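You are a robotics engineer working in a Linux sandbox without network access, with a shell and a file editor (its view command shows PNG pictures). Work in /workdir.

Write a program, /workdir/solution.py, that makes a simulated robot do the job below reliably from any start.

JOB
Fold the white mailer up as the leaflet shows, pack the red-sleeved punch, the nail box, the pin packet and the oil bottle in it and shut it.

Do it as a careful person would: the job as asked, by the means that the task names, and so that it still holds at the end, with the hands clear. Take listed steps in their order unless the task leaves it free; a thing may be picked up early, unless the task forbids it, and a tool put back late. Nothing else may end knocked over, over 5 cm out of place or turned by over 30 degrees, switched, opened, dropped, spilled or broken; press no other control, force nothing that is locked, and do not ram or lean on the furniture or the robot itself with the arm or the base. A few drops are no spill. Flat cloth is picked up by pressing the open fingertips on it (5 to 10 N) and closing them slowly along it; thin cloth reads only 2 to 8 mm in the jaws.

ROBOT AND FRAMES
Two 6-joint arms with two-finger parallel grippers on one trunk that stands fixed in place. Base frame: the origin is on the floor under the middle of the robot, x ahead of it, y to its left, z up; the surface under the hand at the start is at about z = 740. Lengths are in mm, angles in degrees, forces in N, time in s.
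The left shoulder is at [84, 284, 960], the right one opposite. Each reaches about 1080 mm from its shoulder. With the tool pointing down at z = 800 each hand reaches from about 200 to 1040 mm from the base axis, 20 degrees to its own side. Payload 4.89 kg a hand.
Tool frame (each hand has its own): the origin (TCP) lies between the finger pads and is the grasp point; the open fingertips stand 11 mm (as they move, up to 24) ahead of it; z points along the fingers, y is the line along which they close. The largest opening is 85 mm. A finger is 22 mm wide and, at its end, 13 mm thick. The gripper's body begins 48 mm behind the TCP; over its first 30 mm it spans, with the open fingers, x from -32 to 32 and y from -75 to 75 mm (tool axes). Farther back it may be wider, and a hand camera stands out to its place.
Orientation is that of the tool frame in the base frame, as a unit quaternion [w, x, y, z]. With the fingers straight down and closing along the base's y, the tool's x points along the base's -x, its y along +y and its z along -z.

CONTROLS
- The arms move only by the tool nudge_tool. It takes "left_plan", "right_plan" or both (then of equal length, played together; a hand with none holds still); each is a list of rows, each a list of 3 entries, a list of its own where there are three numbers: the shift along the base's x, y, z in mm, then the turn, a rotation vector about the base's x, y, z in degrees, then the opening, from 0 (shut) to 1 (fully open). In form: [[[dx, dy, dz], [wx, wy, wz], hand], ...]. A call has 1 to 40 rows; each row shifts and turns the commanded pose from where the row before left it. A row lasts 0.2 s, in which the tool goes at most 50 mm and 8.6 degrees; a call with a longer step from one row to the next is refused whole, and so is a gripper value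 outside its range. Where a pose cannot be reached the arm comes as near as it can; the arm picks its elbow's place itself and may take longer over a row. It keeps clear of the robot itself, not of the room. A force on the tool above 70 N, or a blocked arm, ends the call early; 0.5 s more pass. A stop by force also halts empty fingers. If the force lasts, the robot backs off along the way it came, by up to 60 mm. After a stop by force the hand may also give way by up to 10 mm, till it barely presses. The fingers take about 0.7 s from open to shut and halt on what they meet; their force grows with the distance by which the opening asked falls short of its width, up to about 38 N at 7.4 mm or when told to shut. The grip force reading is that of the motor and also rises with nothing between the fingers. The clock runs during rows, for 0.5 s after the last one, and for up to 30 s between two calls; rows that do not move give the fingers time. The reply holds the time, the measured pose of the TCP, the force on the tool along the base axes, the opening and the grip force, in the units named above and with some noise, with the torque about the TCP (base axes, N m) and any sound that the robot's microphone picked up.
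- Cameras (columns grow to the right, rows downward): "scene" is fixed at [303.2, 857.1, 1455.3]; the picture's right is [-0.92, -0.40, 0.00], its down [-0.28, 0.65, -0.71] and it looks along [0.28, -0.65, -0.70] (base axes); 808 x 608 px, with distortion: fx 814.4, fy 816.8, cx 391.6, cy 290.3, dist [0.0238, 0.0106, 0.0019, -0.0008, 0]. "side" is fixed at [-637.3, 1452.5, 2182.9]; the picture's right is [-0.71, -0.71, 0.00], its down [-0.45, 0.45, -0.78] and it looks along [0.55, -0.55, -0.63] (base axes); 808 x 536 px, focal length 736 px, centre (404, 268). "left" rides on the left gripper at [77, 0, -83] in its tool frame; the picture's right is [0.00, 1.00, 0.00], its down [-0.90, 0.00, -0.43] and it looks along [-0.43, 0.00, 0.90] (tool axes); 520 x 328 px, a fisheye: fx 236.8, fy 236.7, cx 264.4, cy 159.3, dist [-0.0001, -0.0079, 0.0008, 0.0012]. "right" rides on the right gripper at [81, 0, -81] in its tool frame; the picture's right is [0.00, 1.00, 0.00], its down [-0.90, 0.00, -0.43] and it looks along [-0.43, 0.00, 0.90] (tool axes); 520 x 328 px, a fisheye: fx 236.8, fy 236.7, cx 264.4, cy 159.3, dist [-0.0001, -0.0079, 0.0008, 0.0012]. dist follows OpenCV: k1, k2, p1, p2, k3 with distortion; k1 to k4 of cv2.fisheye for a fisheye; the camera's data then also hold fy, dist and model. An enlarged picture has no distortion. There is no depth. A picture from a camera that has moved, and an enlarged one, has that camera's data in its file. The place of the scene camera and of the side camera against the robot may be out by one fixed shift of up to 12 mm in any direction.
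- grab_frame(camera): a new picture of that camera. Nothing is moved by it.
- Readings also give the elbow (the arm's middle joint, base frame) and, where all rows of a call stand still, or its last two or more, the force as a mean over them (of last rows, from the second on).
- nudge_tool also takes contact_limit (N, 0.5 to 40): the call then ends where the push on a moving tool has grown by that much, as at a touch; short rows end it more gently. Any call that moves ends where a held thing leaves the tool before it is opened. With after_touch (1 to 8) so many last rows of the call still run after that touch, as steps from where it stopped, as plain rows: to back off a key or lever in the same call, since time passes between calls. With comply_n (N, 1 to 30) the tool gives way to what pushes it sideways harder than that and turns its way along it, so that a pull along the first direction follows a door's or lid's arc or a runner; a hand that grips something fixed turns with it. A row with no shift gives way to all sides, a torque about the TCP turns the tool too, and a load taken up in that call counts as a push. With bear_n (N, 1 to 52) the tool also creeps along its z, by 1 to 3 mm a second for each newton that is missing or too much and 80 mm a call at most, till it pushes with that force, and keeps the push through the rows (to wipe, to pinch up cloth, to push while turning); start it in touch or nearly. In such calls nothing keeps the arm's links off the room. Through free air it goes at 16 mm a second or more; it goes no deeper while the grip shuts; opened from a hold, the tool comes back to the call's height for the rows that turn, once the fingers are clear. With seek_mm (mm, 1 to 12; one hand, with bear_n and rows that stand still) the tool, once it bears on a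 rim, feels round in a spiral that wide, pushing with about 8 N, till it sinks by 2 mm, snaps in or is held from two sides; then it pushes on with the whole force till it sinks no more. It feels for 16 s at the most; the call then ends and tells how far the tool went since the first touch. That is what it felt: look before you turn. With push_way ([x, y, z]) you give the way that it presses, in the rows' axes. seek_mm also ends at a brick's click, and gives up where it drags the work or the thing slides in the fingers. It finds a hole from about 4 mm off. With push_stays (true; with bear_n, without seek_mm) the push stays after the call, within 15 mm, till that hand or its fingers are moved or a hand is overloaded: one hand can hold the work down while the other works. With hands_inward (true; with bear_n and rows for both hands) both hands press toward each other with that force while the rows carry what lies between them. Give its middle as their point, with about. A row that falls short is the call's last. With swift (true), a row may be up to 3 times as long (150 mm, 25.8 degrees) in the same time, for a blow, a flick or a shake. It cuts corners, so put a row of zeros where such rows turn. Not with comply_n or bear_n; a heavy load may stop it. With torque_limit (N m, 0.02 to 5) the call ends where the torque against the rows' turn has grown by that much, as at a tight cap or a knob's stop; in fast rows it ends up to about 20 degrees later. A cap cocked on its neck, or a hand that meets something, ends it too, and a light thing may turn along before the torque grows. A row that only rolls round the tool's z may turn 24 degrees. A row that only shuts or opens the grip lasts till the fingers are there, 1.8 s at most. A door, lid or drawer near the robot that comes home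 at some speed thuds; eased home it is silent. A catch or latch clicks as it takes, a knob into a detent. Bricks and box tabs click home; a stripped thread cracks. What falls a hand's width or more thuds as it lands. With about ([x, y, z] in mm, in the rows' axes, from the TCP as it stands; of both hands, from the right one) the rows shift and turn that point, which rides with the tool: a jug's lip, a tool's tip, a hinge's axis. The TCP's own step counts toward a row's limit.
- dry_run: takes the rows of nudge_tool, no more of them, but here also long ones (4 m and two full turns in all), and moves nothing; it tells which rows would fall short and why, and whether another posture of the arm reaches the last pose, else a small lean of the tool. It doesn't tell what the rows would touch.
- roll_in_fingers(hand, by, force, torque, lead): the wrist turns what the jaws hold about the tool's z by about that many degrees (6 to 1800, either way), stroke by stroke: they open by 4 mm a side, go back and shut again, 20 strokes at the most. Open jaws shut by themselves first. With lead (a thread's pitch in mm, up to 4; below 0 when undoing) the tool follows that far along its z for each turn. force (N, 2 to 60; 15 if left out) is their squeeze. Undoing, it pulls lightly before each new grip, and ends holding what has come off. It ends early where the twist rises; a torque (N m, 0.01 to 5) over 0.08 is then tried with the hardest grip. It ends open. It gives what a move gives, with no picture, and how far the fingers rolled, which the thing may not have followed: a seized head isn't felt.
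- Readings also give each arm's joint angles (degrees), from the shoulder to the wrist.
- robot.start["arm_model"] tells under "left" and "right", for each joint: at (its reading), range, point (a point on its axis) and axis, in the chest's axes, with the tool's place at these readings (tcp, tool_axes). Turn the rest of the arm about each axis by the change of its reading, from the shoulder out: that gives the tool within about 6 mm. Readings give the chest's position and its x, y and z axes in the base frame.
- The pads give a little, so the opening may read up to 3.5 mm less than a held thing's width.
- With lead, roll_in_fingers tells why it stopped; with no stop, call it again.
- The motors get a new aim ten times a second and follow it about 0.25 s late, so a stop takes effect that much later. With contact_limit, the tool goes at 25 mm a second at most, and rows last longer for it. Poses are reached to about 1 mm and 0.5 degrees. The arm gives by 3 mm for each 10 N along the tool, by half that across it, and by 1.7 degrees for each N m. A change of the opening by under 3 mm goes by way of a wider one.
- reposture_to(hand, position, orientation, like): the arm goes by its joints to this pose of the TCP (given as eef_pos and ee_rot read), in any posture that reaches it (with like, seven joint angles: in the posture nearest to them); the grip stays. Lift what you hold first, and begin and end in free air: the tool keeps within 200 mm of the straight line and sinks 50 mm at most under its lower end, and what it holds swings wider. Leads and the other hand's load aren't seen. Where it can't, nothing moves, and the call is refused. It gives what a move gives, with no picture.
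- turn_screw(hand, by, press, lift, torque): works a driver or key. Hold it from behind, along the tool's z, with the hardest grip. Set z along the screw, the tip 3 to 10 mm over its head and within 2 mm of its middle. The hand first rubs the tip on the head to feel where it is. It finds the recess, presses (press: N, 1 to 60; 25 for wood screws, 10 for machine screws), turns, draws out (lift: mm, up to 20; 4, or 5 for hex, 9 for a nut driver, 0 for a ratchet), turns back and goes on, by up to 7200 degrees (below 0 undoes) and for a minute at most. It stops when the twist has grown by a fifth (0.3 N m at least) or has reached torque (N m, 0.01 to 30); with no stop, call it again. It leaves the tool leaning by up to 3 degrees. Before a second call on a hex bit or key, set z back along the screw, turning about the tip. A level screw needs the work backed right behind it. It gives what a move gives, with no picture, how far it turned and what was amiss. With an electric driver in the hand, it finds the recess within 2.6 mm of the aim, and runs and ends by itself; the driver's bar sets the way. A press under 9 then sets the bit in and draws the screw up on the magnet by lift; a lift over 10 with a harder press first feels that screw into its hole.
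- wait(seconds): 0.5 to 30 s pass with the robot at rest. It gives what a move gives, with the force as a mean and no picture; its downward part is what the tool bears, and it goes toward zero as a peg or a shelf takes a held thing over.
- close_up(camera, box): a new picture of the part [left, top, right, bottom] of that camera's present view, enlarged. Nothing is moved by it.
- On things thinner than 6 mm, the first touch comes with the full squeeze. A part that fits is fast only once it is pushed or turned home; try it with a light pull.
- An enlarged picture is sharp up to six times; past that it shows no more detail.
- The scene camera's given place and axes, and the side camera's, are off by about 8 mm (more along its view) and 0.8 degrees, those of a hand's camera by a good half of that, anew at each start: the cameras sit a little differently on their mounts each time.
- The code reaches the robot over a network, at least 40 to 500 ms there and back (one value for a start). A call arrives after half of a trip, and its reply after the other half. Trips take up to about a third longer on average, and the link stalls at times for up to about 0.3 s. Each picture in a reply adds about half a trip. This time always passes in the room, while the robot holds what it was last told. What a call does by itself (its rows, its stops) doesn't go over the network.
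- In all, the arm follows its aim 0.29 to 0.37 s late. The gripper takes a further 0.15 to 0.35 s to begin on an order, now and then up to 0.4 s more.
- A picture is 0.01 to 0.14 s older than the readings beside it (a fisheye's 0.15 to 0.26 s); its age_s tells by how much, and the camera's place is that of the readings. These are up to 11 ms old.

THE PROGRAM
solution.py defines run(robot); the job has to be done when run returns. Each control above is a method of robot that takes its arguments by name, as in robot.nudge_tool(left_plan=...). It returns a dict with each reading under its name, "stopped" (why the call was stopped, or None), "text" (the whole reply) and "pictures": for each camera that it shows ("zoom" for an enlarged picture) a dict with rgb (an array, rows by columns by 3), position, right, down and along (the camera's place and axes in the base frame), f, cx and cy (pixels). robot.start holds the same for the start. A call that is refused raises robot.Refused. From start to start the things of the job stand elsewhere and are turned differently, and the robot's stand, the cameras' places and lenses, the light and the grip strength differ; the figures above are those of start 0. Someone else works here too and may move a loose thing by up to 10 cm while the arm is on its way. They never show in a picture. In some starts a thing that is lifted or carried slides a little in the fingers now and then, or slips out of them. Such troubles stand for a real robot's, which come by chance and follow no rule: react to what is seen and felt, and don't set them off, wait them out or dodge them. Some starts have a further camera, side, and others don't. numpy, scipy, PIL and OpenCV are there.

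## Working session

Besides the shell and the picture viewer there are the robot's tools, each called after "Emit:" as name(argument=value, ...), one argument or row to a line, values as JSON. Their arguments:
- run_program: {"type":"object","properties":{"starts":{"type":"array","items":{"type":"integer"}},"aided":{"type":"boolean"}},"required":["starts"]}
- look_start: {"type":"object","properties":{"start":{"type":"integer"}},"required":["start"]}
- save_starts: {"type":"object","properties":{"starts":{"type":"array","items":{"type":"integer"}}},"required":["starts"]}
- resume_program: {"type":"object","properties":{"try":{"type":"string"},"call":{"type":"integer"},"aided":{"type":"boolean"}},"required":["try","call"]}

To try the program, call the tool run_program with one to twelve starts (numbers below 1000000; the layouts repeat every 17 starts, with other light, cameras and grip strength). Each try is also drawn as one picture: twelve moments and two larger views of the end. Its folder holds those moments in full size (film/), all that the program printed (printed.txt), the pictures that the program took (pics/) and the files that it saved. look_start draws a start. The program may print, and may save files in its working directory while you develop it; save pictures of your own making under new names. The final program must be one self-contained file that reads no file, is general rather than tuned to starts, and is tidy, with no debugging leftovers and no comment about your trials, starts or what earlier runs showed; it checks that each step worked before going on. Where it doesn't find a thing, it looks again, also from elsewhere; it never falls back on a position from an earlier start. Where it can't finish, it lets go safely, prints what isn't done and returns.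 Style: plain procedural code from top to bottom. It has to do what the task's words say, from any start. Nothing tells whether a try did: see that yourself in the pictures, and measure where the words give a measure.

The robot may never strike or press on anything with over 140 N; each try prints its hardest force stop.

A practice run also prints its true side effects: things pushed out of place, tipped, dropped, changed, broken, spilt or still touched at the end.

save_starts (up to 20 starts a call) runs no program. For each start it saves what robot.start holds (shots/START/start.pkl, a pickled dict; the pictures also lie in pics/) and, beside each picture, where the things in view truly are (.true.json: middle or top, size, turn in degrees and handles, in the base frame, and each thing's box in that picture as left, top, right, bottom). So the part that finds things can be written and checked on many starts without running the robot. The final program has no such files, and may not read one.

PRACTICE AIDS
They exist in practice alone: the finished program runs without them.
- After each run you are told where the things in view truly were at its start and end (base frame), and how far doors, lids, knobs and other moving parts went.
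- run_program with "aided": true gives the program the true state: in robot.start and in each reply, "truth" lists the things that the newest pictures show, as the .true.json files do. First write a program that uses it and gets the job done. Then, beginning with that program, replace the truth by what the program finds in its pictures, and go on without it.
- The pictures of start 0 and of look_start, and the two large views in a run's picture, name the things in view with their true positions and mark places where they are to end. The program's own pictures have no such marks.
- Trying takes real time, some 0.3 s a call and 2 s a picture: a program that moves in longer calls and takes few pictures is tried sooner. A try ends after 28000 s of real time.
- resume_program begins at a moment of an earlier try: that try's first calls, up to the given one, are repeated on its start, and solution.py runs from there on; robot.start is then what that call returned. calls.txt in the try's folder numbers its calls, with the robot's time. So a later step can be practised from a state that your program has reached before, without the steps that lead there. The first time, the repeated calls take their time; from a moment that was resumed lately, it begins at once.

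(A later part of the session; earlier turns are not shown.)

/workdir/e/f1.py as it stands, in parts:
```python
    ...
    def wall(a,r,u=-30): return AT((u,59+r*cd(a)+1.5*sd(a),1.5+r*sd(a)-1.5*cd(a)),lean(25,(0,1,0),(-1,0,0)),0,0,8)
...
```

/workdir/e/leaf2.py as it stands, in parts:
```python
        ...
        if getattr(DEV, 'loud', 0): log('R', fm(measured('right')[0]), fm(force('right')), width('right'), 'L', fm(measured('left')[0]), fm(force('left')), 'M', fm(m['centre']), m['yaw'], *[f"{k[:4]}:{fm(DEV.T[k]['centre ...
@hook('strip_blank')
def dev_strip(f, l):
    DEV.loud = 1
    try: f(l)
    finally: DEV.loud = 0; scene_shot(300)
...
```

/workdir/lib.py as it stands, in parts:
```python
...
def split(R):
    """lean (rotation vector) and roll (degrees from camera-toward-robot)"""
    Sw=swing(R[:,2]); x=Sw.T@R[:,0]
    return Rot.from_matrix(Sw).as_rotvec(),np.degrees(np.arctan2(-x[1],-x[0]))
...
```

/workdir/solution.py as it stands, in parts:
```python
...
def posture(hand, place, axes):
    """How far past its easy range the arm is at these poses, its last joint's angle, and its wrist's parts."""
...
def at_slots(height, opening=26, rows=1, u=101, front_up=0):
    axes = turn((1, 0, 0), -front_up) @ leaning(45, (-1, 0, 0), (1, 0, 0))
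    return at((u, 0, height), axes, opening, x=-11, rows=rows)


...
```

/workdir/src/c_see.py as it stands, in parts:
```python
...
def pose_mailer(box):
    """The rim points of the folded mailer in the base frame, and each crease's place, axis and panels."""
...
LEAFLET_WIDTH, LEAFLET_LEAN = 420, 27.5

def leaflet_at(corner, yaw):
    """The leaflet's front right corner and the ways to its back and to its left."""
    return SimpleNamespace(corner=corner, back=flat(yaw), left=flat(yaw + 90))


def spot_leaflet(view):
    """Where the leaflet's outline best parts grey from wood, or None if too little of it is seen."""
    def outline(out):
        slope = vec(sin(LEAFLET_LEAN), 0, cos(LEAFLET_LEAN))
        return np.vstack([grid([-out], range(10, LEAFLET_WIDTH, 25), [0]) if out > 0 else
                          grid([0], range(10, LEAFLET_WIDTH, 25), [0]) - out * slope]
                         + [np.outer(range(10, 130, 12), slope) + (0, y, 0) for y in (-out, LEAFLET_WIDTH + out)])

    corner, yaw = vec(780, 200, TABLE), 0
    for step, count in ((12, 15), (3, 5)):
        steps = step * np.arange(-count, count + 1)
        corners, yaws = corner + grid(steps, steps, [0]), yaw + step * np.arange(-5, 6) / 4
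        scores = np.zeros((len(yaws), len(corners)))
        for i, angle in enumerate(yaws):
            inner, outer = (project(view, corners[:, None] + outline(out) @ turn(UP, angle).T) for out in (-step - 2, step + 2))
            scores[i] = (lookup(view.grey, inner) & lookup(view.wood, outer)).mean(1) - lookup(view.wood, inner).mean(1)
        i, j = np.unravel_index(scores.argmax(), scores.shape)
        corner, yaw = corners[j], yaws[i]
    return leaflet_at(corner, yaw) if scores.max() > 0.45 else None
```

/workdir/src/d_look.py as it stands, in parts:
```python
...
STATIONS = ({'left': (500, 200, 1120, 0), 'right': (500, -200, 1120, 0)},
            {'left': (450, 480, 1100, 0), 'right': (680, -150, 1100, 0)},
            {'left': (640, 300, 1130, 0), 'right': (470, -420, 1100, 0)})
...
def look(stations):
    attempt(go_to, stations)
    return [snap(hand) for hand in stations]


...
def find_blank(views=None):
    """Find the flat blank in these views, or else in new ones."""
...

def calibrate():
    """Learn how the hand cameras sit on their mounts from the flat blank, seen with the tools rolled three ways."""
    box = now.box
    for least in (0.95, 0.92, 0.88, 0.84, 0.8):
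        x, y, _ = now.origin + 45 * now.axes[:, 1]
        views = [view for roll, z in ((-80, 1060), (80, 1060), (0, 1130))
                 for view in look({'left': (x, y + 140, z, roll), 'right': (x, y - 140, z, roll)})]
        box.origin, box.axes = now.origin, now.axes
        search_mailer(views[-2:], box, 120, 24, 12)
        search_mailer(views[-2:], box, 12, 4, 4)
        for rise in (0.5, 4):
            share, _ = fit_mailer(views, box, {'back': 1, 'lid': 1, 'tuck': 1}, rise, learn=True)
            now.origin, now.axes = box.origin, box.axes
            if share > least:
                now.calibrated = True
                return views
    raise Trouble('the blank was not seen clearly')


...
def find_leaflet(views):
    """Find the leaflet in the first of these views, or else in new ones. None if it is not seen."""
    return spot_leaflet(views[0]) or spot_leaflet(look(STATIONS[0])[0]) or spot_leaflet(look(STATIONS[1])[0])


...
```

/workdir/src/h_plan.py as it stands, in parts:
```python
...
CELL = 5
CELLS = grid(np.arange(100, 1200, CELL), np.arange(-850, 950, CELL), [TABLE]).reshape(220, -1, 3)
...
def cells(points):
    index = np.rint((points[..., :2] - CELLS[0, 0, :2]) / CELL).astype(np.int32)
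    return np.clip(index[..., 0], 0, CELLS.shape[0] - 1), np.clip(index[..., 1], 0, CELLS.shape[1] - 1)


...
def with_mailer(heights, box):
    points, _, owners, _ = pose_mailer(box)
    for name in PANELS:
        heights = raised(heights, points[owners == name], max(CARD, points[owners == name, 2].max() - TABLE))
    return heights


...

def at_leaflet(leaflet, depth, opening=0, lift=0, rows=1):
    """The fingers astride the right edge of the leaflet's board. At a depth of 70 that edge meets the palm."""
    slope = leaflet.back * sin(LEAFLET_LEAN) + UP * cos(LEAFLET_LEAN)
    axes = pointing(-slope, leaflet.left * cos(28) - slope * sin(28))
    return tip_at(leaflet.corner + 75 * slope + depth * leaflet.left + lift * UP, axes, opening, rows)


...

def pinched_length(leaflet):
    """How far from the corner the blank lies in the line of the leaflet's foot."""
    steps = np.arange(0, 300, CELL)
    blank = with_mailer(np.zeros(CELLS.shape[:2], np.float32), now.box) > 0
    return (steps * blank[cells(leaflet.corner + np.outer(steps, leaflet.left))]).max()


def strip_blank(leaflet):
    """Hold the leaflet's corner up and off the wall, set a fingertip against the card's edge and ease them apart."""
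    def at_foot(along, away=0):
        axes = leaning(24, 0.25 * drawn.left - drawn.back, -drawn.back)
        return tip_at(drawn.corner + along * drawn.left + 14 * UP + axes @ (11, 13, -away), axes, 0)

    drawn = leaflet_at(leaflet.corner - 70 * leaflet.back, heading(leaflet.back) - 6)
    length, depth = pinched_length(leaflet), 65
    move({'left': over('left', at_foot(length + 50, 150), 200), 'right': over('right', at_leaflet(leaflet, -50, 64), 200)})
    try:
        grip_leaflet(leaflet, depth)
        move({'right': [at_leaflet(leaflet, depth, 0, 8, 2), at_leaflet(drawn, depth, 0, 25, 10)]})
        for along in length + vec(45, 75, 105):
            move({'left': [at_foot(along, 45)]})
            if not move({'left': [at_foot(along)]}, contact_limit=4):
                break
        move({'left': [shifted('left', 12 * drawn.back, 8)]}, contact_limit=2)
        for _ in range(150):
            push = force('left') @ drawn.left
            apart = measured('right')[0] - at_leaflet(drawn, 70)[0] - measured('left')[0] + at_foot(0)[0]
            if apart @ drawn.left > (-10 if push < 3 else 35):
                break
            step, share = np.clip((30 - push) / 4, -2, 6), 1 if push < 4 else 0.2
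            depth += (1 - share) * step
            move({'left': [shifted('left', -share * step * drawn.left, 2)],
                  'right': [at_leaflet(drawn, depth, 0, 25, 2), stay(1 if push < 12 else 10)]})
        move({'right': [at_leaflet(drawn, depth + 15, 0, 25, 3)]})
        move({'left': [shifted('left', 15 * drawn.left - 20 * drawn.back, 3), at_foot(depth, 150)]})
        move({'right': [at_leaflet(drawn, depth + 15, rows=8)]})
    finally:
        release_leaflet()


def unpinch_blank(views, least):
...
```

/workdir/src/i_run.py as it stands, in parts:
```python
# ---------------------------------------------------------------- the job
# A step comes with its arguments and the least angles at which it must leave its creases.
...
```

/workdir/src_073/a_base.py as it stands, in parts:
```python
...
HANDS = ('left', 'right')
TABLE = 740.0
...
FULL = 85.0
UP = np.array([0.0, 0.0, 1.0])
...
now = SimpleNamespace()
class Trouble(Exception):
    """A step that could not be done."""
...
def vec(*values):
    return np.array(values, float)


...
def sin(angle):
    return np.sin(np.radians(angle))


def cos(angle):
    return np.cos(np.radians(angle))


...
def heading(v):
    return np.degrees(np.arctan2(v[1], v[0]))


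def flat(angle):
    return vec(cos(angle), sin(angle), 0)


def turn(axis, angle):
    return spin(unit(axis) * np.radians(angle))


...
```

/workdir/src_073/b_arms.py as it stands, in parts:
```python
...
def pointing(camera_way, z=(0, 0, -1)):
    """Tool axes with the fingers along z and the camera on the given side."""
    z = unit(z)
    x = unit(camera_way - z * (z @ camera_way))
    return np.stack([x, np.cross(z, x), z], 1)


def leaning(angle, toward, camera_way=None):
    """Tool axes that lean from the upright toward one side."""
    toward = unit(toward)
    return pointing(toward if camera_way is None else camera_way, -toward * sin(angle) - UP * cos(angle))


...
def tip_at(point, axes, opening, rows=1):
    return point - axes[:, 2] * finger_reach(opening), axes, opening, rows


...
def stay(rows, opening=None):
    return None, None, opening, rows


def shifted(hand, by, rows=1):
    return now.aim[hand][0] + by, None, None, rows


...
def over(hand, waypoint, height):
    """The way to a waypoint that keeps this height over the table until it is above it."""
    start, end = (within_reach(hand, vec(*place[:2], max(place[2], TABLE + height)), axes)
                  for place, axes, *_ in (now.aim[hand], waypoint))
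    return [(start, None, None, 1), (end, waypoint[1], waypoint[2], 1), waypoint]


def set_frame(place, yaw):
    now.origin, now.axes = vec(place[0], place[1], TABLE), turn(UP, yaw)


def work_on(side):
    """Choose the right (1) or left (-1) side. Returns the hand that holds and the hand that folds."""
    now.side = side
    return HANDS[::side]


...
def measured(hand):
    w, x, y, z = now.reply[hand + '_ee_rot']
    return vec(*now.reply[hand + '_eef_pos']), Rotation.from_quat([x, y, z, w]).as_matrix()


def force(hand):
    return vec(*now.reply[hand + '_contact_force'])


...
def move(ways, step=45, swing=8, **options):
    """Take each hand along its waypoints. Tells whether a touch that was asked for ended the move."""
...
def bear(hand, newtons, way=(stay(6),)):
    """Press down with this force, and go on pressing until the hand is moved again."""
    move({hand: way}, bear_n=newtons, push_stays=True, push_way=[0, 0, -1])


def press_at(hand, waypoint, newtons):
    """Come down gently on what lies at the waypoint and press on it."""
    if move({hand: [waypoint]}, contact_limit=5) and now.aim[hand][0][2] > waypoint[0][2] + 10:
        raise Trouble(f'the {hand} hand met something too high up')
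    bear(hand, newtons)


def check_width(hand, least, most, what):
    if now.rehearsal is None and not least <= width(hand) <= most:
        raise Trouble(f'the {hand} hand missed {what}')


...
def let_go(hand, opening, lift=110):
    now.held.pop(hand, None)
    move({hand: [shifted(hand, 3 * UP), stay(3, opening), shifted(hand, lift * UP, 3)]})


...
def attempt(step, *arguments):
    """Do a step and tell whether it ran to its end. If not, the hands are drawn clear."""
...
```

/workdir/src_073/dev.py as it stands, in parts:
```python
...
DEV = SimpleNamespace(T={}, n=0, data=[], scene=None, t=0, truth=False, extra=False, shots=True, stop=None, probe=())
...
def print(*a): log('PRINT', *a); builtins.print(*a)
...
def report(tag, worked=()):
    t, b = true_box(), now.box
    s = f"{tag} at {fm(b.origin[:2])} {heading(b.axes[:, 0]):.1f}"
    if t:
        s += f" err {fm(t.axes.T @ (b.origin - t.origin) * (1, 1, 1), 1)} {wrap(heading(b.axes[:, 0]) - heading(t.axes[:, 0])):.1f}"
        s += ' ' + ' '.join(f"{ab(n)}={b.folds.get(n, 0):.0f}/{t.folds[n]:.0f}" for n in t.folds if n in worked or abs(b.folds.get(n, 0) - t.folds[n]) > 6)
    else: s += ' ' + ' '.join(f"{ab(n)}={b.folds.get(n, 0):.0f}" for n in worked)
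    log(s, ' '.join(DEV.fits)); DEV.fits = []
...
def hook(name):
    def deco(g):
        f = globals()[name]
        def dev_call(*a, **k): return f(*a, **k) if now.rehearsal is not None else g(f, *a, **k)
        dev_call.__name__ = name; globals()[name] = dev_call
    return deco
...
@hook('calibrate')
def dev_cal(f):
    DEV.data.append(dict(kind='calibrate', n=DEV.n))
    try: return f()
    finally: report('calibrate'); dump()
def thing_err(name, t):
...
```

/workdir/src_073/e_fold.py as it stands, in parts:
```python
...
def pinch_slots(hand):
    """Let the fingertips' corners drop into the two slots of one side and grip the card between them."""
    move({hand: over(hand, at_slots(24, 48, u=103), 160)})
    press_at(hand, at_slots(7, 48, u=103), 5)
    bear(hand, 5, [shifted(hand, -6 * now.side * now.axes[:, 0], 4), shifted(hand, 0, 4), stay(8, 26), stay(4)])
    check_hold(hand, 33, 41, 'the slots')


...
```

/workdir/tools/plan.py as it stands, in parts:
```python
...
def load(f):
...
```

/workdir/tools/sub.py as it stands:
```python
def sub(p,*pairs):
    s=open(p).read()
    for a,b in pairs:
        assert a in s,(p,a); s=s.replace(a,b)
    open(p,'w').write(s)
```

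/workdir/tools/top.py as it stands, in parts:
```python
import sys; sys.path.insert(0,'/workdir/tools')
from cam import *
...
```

```bash
cd /workdir; cat e/leaf2.py; cat tools/sub.py; cp -r src src_085
python3 - <<'E'
import re
p='/workdir/src/h_plan.py'; s=open(p).read()
a=s.index('def at_leaflet('); b=s.index('# ---------------------------------------------------------------- the job')
new='''def pinched_length(leaflet):
    """How far from the corner the blank lies in the line of the leaflet's foot."""
    steps = np.arange(0, 300, CELL)
    blank = with_mailer(np.zeros(CELLS.shape[:2], np.float32), now.box) > 0
    return (steps * blank[cells(leaflet.corner + np.outer(steps, leaflet.left))]).max()


def hold_blank_fast():
    """Steady the blank with the left hand until the right one has it by the slots that lie away from the leaflet."""
    side = 1 if now.axes[:, 0] @ (0.5, 1, 0) < 0 else -1
    spot, axes = vec(*now.origin[:2], TABLE) - 55 * side * now.axes[:, 0], leaning(15, (-1, 1, 0))
    move({'left': over('left', tip_at(spot + 24 * UP, axes, 60), 200)})
    press_at('left', tip_at(spot + 4 * UP, axes, 60), 10)
    calibrate(('right',))
    # Seen from a frame beyond these slots, the hand leans away from the blank.
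    set_frame(now.origin + 202 * side * now.axes[:, 0], heading(now.axes[:, 0]))
    work_on(-side)
    pinch_slots('right')
    bear('right', 25)
    let_go('left', FULL)


def push_leaflet_off():
    """Hold the blank and ease the leaflet to the left, one finger on its board's face and one round its edge."""
    def at_foot(away):
        axes = leaning(25, -turn(UP, 15) @ leaflet.back)
        return tip_at(leaflet.corner + 55 * leaflet.left + 30 * leaflet.slope - away * leaflet.back
                      + axes @ (11, -FULL / 2, 0), axes, FULL)

    hold_blank_fast()
    leaflet = find_leaflet([])
    if not leaflet:
        raise Trouble('the leaflet was not seen')
    points = pose_mailer(now.box)[0] - leaflet.corner
    goal = 27 + 20 + (points @ leaflet.left)[points @ leaflet.back > -5].max(initial=0)
    move({'left': over('left', at_foot(35), 200)})
    move({'left': [at_foot(-6)]}, contact_limit=2)
    for _ in range(200):
        push = -force('left') @ leaflet.left
        if (measured('left')[0] - at_foot(0)[0]) @ leaflet.left > goal and push < 8:
            break
        move({'left': [shifted('left', np.clip((28 - push) / 4, -2, 5) * leaflet.left, 2), stay(1 if push < 12 else 10)]})
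    clear = -15 * leaflet.left - 40 * leaflet.back
    move({'left': [shifted('left', -15 * leaflet.left, 3), shifted('left', clear, 3), shifted('left', clear + 120 * UP, 3)]})
    let_go('right', 48, 60)


def unpinch_blank(views, least):
    """Find the blank, and take the leaflet off it if at least this length of it is pinched."""
    for least in (least, 5, 5, 5, 5, np.inf):
        leaflet = find_leaflet(find_blank(views))
        if not leaflet or pinched_length(leaflet) < least:
            return
        now.leaflet_home, views = now.leaflet_home or leaflet, None
        attempt(push_leaflet_off)


def slide_leaflet(leaflet, goal):
    """Take the leaflet by the right edge of its board and slide it to the goal."""
    def at_edge(stand, depth=30, opening=0, lift=0, rows=1):
        axes = pointing(-stand.slope, stand.left * cos(28) - stand.slope * sin(28))
        return tip_at(stand.corner + 75 * stand.slope + depth * stand.left + lift * UP, axes, opening, rows)

    move({'right': over('right', at_edge(leaflet, -50, 64), 200) + [at_edge(leaflet, opening=64, rows=3), stay(6, 0), stay(1)]})
    try:
        check_width('right', 1.5, 6, 'the leaflet')
        move({'right': [at_edge(leaflet, lift=4, rows=2), at_edge(goal, lift=4, rows=12), at_edge(goal)]})
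    finally:
        back = -130 * now.aim['right'][1][:, 2]
        move({'right': [stay(4, 30), shifted('right', back, 6), shifted('right', back + 100 * UP)]})


def put_leaflet_back():
    for _ in range(4):
        leaflet = find_leaflet([])
        if leaflet and np.linalg.norm(leaflet.corner - now.leaflet_home.corner) < 20:
            return
        if leaflet:
            attempt(slide_leaflet, leaflet, now.leaflet_home)
    raise Trouble('the leaflet could not be put back')


'''
open(p,'w').write(s[:a]+new+s[b:])
E
python3 - <<'E'
import sys; sys.path.insert(0,'/workdir/tools')
from sub import sub
sub('/workdir/src/c_see.py',
('''def leaflet_at(corner, yaw):
    """The leaflet's front right corner and the ways to its back and to its left."""
    return SimpleNamespace(corner=corner, back=flat(yaw), left=flat(yaw + 90))


def spot_leaflet(view):
    """Where the leaflet's outline best parts grey from wood, or None if too little of it is seen."""
    def outline(out):
        slope = vec(sin(LEAFLET_LEAN), 0, cos(LEAFLET_LEAN))
''','''def spot_leaflet(view):
    """The leaflet's front right corner and its ways back, left and up its board; None if too little of it is seen."""
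    def outline(out):
'''),
('''    corner, yaw = vec(780, 200, TABLE), 0
''','''    corner, yaw, slope = vec(780, 200, TABLE), 0, vec(sin(LEAFLET_LEAN), 0, cos(LEAFLET_LEAN))
'''),
('''    return leaflet_at(corner, yaw) if scores.max() > 0.45 else None

''','''    if scores.max() < 0.45:
        return None
    return SimpleNamespace(corner=corner, back=flat(yaw), left=flat(yaw + 90), slope=turn(UP, yaw) @ slope)
'''))
sub('/workdir/src/d_look.py',
('def calibrate():','def calibrate(hands=HANDS):'),
("look({'left': (x, y + 140, z, roll), 'right': (x, y - 140, z, roll)})]","look({hand: (x, y + (140 if hand == 'left' else -140), z, roll) for hand in hands})]"),
('''    """Find the leaflet in the first of these views, or else in new ones. None if it is not seen."""
    return spot_leaflet(views[0]) or spot_leaflet(look(STATIONS[0])[0]) or spot_leaflet(look(STATIONS[1])[0])
''','''    """Find the leaflet in the first of these views, or else in new ones of the left hand. None if it is not seen."""
    leaflet = views and spot_leaflet(views[0])
    for stations in STATIONS:
        leaflet = leaflet or spot_leaflet(*look({'left': stations['left']}))
    return leaflet
'''))
sub('/workdir/src/dev.py',("def dev_cal(f):","def dev_cal(f, *a):"),("    try: return f()\n    finally: report('calibrate')","    try: return f(*a)\n    finally: report('calibrate')"))
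for f in ('leaf2','leaf3'):
    sub(f'/workdir/e/{f}.py',("@hook('strip_blank')\ndef dev_strip(f, l):","@hook('push_leaflet_off')\ndef dev_strip(f):"),("try: f(l)","try: f()"))
E
./mk2 src/dev.py e/leaf2.py; cat tools/mock2.py | head -60; cat tools/leafstart.py
```

```text
DEV.k = 0
@hook('move')
def dev_move(f, *a, **k):
    try: return f(*a, **k)
    finally:
        m = DEV.T['white mailer']; DEV.k += 1
        if getattr(DEV, 'loud', 0): log('R', fm(measured('right')[0]), fm(force('right')), width('right'), 'L', fm(measured('left')[0]), fm(force('left')), 'M', fm(m['centre']), m['yaw'], *[f"{k[:4]}:{fm(DEV.T[k]['centre'])}" for k in ('left inner wall', 'lid', 'leaflet') if k in DEV.T and DEV.T[k]['t'] == DEV.t])
@hook('strip_blank')
def dev_strip(f, l):
    DEV.loud = 1
    try: f(l)
    finally: DEV.loud = 0; scene_shot(300)
@hook('find_leaflet')
def dev_leaf(f, views):
    l = f(views); L = DEV.T.get('leaflet', dict(centre=[0, 0], yaw=0)); c = vec(*L['centre'][:2], TABLE) + turn(UP, L['yaw']) @ (210, -96.5, 0)
    log('leaflet', l and f'{fm(l.corner[:2])} {heading(l.back):.1f} pinched {pinched_length(l)}', 'true', fm(c[:2]), L['yaw'] + 90); return l
def work_through(steps):
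    scene_shot(300)
    if now.leaflet_home: put_leaflet_back()
    scene_shot(300); raise Trouble('enough')
def sub(p,*pairs):
    s=open(p).read()
    for a,b in pairs:
        assert a in s,(p,a); s=s.replace(a,b)
    open(p,'w').write(s)
1822 solution.py
"""mock2.py [-k] layouts... : runs solution.py's planning with true places and an IK-only robot"""
import sys,os,re,time,numpy as np
sys.path.insert(0,os.path.dirname(__file__)); import kin
from mock import segd, Robot as Base
from scipy.spatial.transform import Rotation as Rot
np.set_printoptions(suppress=True,linewidth=200)
def layouts():
    L={}
    for l in open('/workdir/v/layouts.txt'):
        if l[0]!=' ': cur=L[int(l.split()[0])]={}; continue
        m=re.match(r'\s+([a-z -]+) (\[.*?\]) (\[.*?\]) (\S+)',l)
        if m: cur[m[1]]=(np.array(eval(m[2])),float(m[4]))
    for k,v in {4:(840,400),8:(880,400),9:(900,450)}.items(): L[k].setdefault('leaflet',(np.array([*v,873.]),-90))
    return L
IK='-k' in sys.argv
class Robot(Base):
    def nudge_tool(s,left_plan=None,right_plan=None,**kw):
        G=s.G; s.n+=1; f=sys._getframe(); names=[]
        while f: names.append(f.f_code.co_name); f=f.f_back
        at='<'.join(n for n in names[2:5] if not n.startswith('<')); n=len(left_plan or right_plan); s.t+=n*.2+.9; P={h:[] for h in s.q}
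        for i in range(n):
            for h,pl in (('left',left_plan),('right',right_plan)):
                if not pl: continue
                d,w,g=pl[i]; assert np.linalg.norm(d)<=50 and np.linalg.norm(w)<=8.6
                if 'contact_limit' in kw: s.t+=max(0,np.linalg.norm(d)/25-.2)
                p,R,_=s.P[h]; s.P[h]=[p+d,Rot.from_rotvec(np.radians(w)).as_matrix()@R,g]; P[h].append((*s.P[h][:2],g*85))
                if not IK: continue
                q,e=kin.ik(h,*s.P[h][:2],s.q[h]); s.q[h]=q; T=f'{h} q={np.round(q).astype(int).tolist()}'
                if e>1.5: s.warn((at,h,'SHORT'),e,T)
                elif q[2]<18: s.warn((at,h,'stretch'),-q[2],T)
                if q[2]>152: s.warn((at,h,'curl'),q[2],T)
                if abs(q[4])<12 or abs(q[4])>165: s.warn((at,h,'wrist'),1,T)
                s.err=max(s.err,abs(G['wrap'](abs(G['posture'](h,*s.P[h][:2])[1])-abs(q[5]))) if e<1.5 else 0)
            if IK and i%2==0:
                c=min((segd(a,b,c,d)-r-k,n,m) for n,a,b,r in s.caps('left') for m,c,d,k in s.caps('right'))
                if c[0]<10: s.warn((at,'near'),-c[0],f'{c[1]}-{c[2]}')
        now=G['now']
        if hasattr(now,'fixed'):
            skip=[x for x in now.things if any(k in at for k in ('pick','thing','set_down','put_in','pack'))]
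            H=G['with_things'](now.fixed) if not skip else now.fixed
            key=H.sum()
            if key!=s.key: s.key,s.field=key,G['field_of'](H)
            for h in P:
                if P[h]:
                    m,r,st=G['hand_balls'](h,*map(np.array,zip(*P[h]))); c=(r-G['gap'](s.field,m)); i=np.unravel_index(c.argmax(),c.shape)
                    if c.max()>-8: s.warn((at,h,'room'),c.max(),f'ball {i[1]} {np.round(m[i])}')
                    if st.max()>5: s.warn((at,h,'strain'),st.max(),'')
        return s.reply()
    def warn(s,k,v,txt):
        if k not in s.w or v>s.w[k][0]: s.w[k]=(v,txt)
def trial(k,lay):
    G={}; exec(open('/workdir/solution.py').read().split('# DEV')[0],G); now=G['now']; NS=G['SimpleNamespace']; flat=G['flat']; out=[]
    r=Robot(0,0); r.G=G; r.t=0; r.key=None; r.err=0
    def find_blank():
        c,y=lay['white mailer']; G['set_frame'](c,y); now.box=NS(origin=now.origin,axes=now.axes,folds={}); G['go_to'](G['STATIONS'][0])
    def survey():
        now.box.origin,now.box.axes=now.origin,now.axes
        for n,(_,size) in G['THINGS'].items():
            c,y=lay[n if n!='punch' else 'red-sleeved punch']; now.things[n]=NS(centre=c-flat(y)*{'punch':27,'oil bottle':10}.get(n,0),way=flat(y),size=size)
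        C=G['CELLS']; c,y=lay['leaflet']; d=C-c; a=d@flat(y); b=d@flat(y+90)+96
import sys,os,json
exec(open('tools/ev.py').read().split("if __name__")[0])
LEAF={}
for f in glob.glob('shots/*/pics/000_*.true.json'):
    j=json.load(open(f)); j=j if isinstance(j,list) else j.get('things',[])
    for t in j:
        if t['name']=='leaflet': LEAF[int(f.split('/')[1])%17]=t
for f in sorted(glob.glob('runs/07[23]*/data.pkl')):
    st=int(f.split('/')[1].split('start')[1])%17
    if st not in LEAF:
        for r in stream(f):
            if r['kind']=='view' and 'leaflet' in r['T']: LEAF[st]=r['T']['leaflet']; break
pickle.dump(LEAF,open('tools/LEAF.pkl','wb')); print(sorted(LEAF))Traceback (most recent call last):
  File "<stdin>", line 3, in <module>
ValueError: substring not found
```

```bash
cd /workdir; python3 - <<'E'
p='/workdir/src/h_plan.py'; s=open(p).read()
a=s.index('def at_leaflet(')
new='''def pinched_length(leaflet):
    """How far from the corner the blank lies in the line of the leaflet's foot."""
    steps = np.arange(0, 300, CELL)
    blank = with_mailer(np.zeros(CELLS.shape[:2], np.float32), now.box) > 0
    return (steps * blank[cells(leaflet.corner + np.outer(steps, leaflet.left))]).max()


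def hold_blank_fast():
    """Steady the blank with the left hand until the right one has it by the slots that lie away from the leaflet."""
    side = 1 if now.axes[:, 0] @ (0.5, 1, 0) < 0 else -1
    spot, axes = vec(*now.origin[:2], TABLE) - 55 * side * now.axes[:, 0], leaning(15, (-1, 1, 0))
    move({'left': over('left', tip_at(spot + 24 * UP, axes, 60), 200)})
    press_at('left', tip_at(spot + 4 * UP, axes, 60), 10)
    calibrate(('right',))
    # Seen from a frame beyond these slots, the hand leans away from the blank.
    set_frame(now.origin + 202 * side * now.axes[:, 0], heading(now.axes[:, 0]))
    work_on(-side)
    pinch_slots('right')
    bear('right', 25)
    let_go('left', FULL)


def push_leaflet_off():
    """Hold the blank and ease the leaflet to the left, one finger on its board's face and one round its edge."""
    def at_foot(away):
        axes = leaning(25, -turn(UP, 15) @ leaflet.back)
        return tip_at(leaflet.corner + 55 * leaflet.left + 30 * leaflet.slope - away * leaflet.back
                      + axes @ (11, -FULL / 2, 0), axes, FULL)

    hold_blank_fast()
    leaflet = find_leaflet([])
    if not leaflet:
        raise Trouble('the leaflet was not seen')
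    points = pose_mailer(now.box)[0] - leaflet.corner
    goal = 27 + 20 + (points @ leaflet.left)[points @ leaflet.back > -5].max(initial=0)
    move({'left': over('left', at_foot(35), 200)})
    move({'left': [at_foot(-6)]}, contact_limit=2)
    for _ in range(200):
        push = -force('left') @ leaflet.left
        if (measured('left')[0] - at_foot(0)[0]) @ leaflet.left > goal and push < 8:
            break
        move({'left': [shifted('left', np.clip((28 - push) / 4, -2, 5) * leaflet.left, 2), stay(1 if push < 12 else 10)]})
    clear = -15 * leaflet.left - 40 * leaflet.back
    move({'left': [shifted('left', -15 * leaflet.left, 3), shifted('left', clear, 3), shifted('left', clear + 120 * UP, 3)]})
    let_go('right', 48, 60)


def unpinch_blank(views, least):
    """Find the blank, and take the leaflet off it if at least this length of it is pinched."""
    for least in (least, 5, 5, 5, 5, np.inf):
        leaflet = find_leaflet(find_blank(views))
        if not leaflet or pinched_length(leaflet) < least:
            return
        now.leaflet_home, views = now.leaflet_home or leaflet, None
        attempt(push_leaflet_off)


def slide_leaflet(leaflet, goal):
    """Take the leaflet by the right edge of its board and slide it to the goal."""
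    def at_edge(stand, depth=30, opening=0, lift=0, rows=1):
        axes = pointing(-stand.slope, stand.left * cos(28) - stand.slope * sin(28))
        return tip_at(stand.corner + 75 * stand.slope + depth * stand.left + lift * UP, axes, opening, rows)

    move({'right': over('right', at_edge(leaflet, -50, 64), 200) + [at_edge(leaflet, opening=64, rows=3), stay(6, 0), stay(1)]})
    try:
        check_width('right', 1.5, 6, 'the leaflet')
        move({'right': [at_edge(leaflet, lift=4, rows=2), at_edge(goal, lift=4, rows=12), at_edge(goal)]})
    finally:
        back = -130 * now.aim['right'][1][:, 2]
        move({'right': [stay(4, 30), shifted('right', back, 6), shifted('right', back + 100 * UP)]})


def put_leaflet_back():
    for _ in range(4):
        leaflet = find_leaflet([])
        if leaflet and np.linalg.norm(leaflet.corner - now.leaflet_home.corner) < 20:
            return
        if leaflet:
            attempt(slide_leaflet, leaflet, now.leaflet_home)
    raise Trouble('the leaflet could not be put back')


'''
open(p,'w').write(s[:a]+new)
E
./mk2 src/dev.py e/leaf2.py
cat > /tmp/geo.py <<'E'
import numpy as np
G={}; exec(open('/workdir/solution.py').read().split('# DEV')[0],G); globals().update(G)
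np.set_printoptions(suppress=True,precision=0)
for c,yaw,corner in (((663,0),-41,(744,191)),((673,-43),-116,(768,122))):
    set_frame(c,yaw); side = 1 if now.axes[:, 0] @ (0.5, 1, 0) < 0 else -1
    spot, axes = vec(*now.origin[:2], TABLE) - 55 * side * now.axes[:, 0], leaning(15, (-1, 1, 0))
    p=tip_at(spot,axes,60); print('L',p[0],*posture('left',*p[:2]))
    set_frame(now.origin + 202 * side * now.axes[:, 0], yaw); work_on(-side)
    p=at_slots(5); print('R',p[0],*posture('right',*p[:2]))
    axes = leaning(25, -turn(UP, 15) @ vec(1,0,0)); p=tip_at(vec(*corner,TABLE)+(14,55,27)+axes@(11,-42,0),axes,85); print('L2',p[0],axes.T*100,*posture('left',*p[:2]))
E
python3 /tmp/geo.py
```

```text
1818 solution.py
L [618.  40. 758.] 0.0 -23.669771851139394 [[574.  84. 992.]
 [483. 118. 968.]
 [530. 243. 968.]]
R [746. -72. 770.] 0.0 -38.16750004567508 [[ 875. -185.  941.]
 [ 793. -195.  996.]
 [ 809. -328.  996.]]
L2 [755. 202. 772.] [[-88. -23. -42.]
 [-26.  97.   0.]
 [ 41.  11. -91.]] 0.0 23.21771667284294 [[656. 175. 992.]
 [565. 192. 953.]
 [589. 324. 953.]]
L [694.  10. 758.] 0.0 -23.57433683930118 [[649.  54. 992.]
 [558.  89. 968.]
 [606. 214. 968.]]
R [ 625. -142.  770.] 0.0 -123.22370492798342 [[ 550. -296.  941.]
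 [ 458. -294.  902.]
 [ 455. -428.  902.]]
L2 [779. 133. 772.] [[-88. -23. -42.]
 [-26.  97.   0.]
 [ 41.  11. -91.]] 0.0 28.313864621214407 [[680. 106. 992.]
 [591. 131. 954.]
 [627. 260. 954.]]
```

```bash
cd /workdir; cat > /tmp/wall.py <<'E'
import glob,pickle,numpy as np
seen={}
for f in sorted(glob.glob('runs/0[78]*/data.pkl')):
    st=int(f.split('/')[1].split('start')[1])%17
    if st in seen: continue
    with open(f,'rb') as h:
        while True:
            try: r=pickle.load(h)
            except EOFError: break
            if r['kind']=='map':
                rows=np.flatnonzero(r['inland'].any(1)); seen[st]=(100+5*rows[0],100+5*rows[-1]); break
L=pickle.load(open('tools/LEAF.pkl','rb'))
for k in sorted(seen): print(k,seen[k],L.get(k,{}).get('centre'),L.get(k,{}).get('yaw'))
E
python3 /tmp/wall.py
```

```text
0 (np.int64(405), np.int64(985)) [796.0, 475.0, 873.0] -84.0
1 (np.int64(355), np.int64(935)) [780.0, 513.0, 873.0] -92.0
2 (np.int64(405), np.int64(990)) [817.0, 471.0, 873.0] -88.0
3 (np.int64(405), np.int64(990)) [855.0, 369.0, 873.0] -82.0
4 (np.int64(405), np.int64(990)) [887.0, 364.0, 873.0] -89.0
5 (np.int64(450), np.int64(1040)) [929.0, 444.0, 873.0] -86.0
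6 (np.int64(455), np.int64(1035)) [939.0, 500.0, 873.0] -90.0
7 (np.int64(405), np.int64(980)) [858.0, 354.0, 873.0] -87.0
8 (np.int64(500), np.int64(1085)) [961.0, 352.0, 873.0] -90.0
9 (np.int64(455), np.int64(1040)) [933.0, 441.0, 873.0] -90.0
10 (np.int64(355), np.int64(935)) [844.0, 379.0, 873.0] -91.0
11 (np.int64(355), np.int64(940)) [830.0, 364.0, 873.0] -89.0
12 (np.int64(405), np.int64(990)) [883.0, 281.0, 873.0] -90.0
13 (np.int64(455), np.int64(1040)) [934.0, 509.0, 873.0] -91.0
14 (np.int64(355), np.int64(940)) [773.0, 508.0, 873.0] -95.0
15 (np.int64(405), np.int64(980)) [861.0, 334.0, 873.0] -89.0
16 (np.int64(355), np.int64(935)) [839.0, 350.0, 873.0] -90.0
```

```bash
cd /workdir; python3 - <<'E'
import sys; sys.path.insert(0,'/workdir/tools')
from sub import sub
s=open('src/h_plan.py').read()
a=s.index('def hold_blank_fast'); b=s.index('def push_leaflet_off')
new='''def hold_blank_fast():
    """Steady the blank with the left hand until the right one, leaning to the right, has it by a pair of slots.

    That is the right pair, taken as the left pair of a frame beyond it, unless the wrist would then meet the wall.
    """
    side = -np.sign(now.axes[1, 0])
    beyond = side * now.axes[0, 0] < 0.5
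    spot, axes = vec(*now.origin[:2], TABLE) - side * (55 if beyond else 205) * now.axes[:, 0], leaning(15, (-1, 1, 0))
    move({'left': over('left', tip_at(spot + 24 * UP, axes, 50), 200)})
    press_at('left', tip_at(spot + 4 * UP, axes, 50), 10)
    calibrate(('right',))
    set_frame(now.origin + 202 * beyond * side * now.axes[:, 0], heading(now.axes[:, 0]))
    now.side = -side
    pinch_slots('right')
    bear('right', 25)
    let_go('left', FULL)


'''
open('src/h_plan.py','w').write(s[:a]+new+s[b:])
E
./mk2 src/dev.py e/leaf2.py
```

```text
1821 solution.py
```

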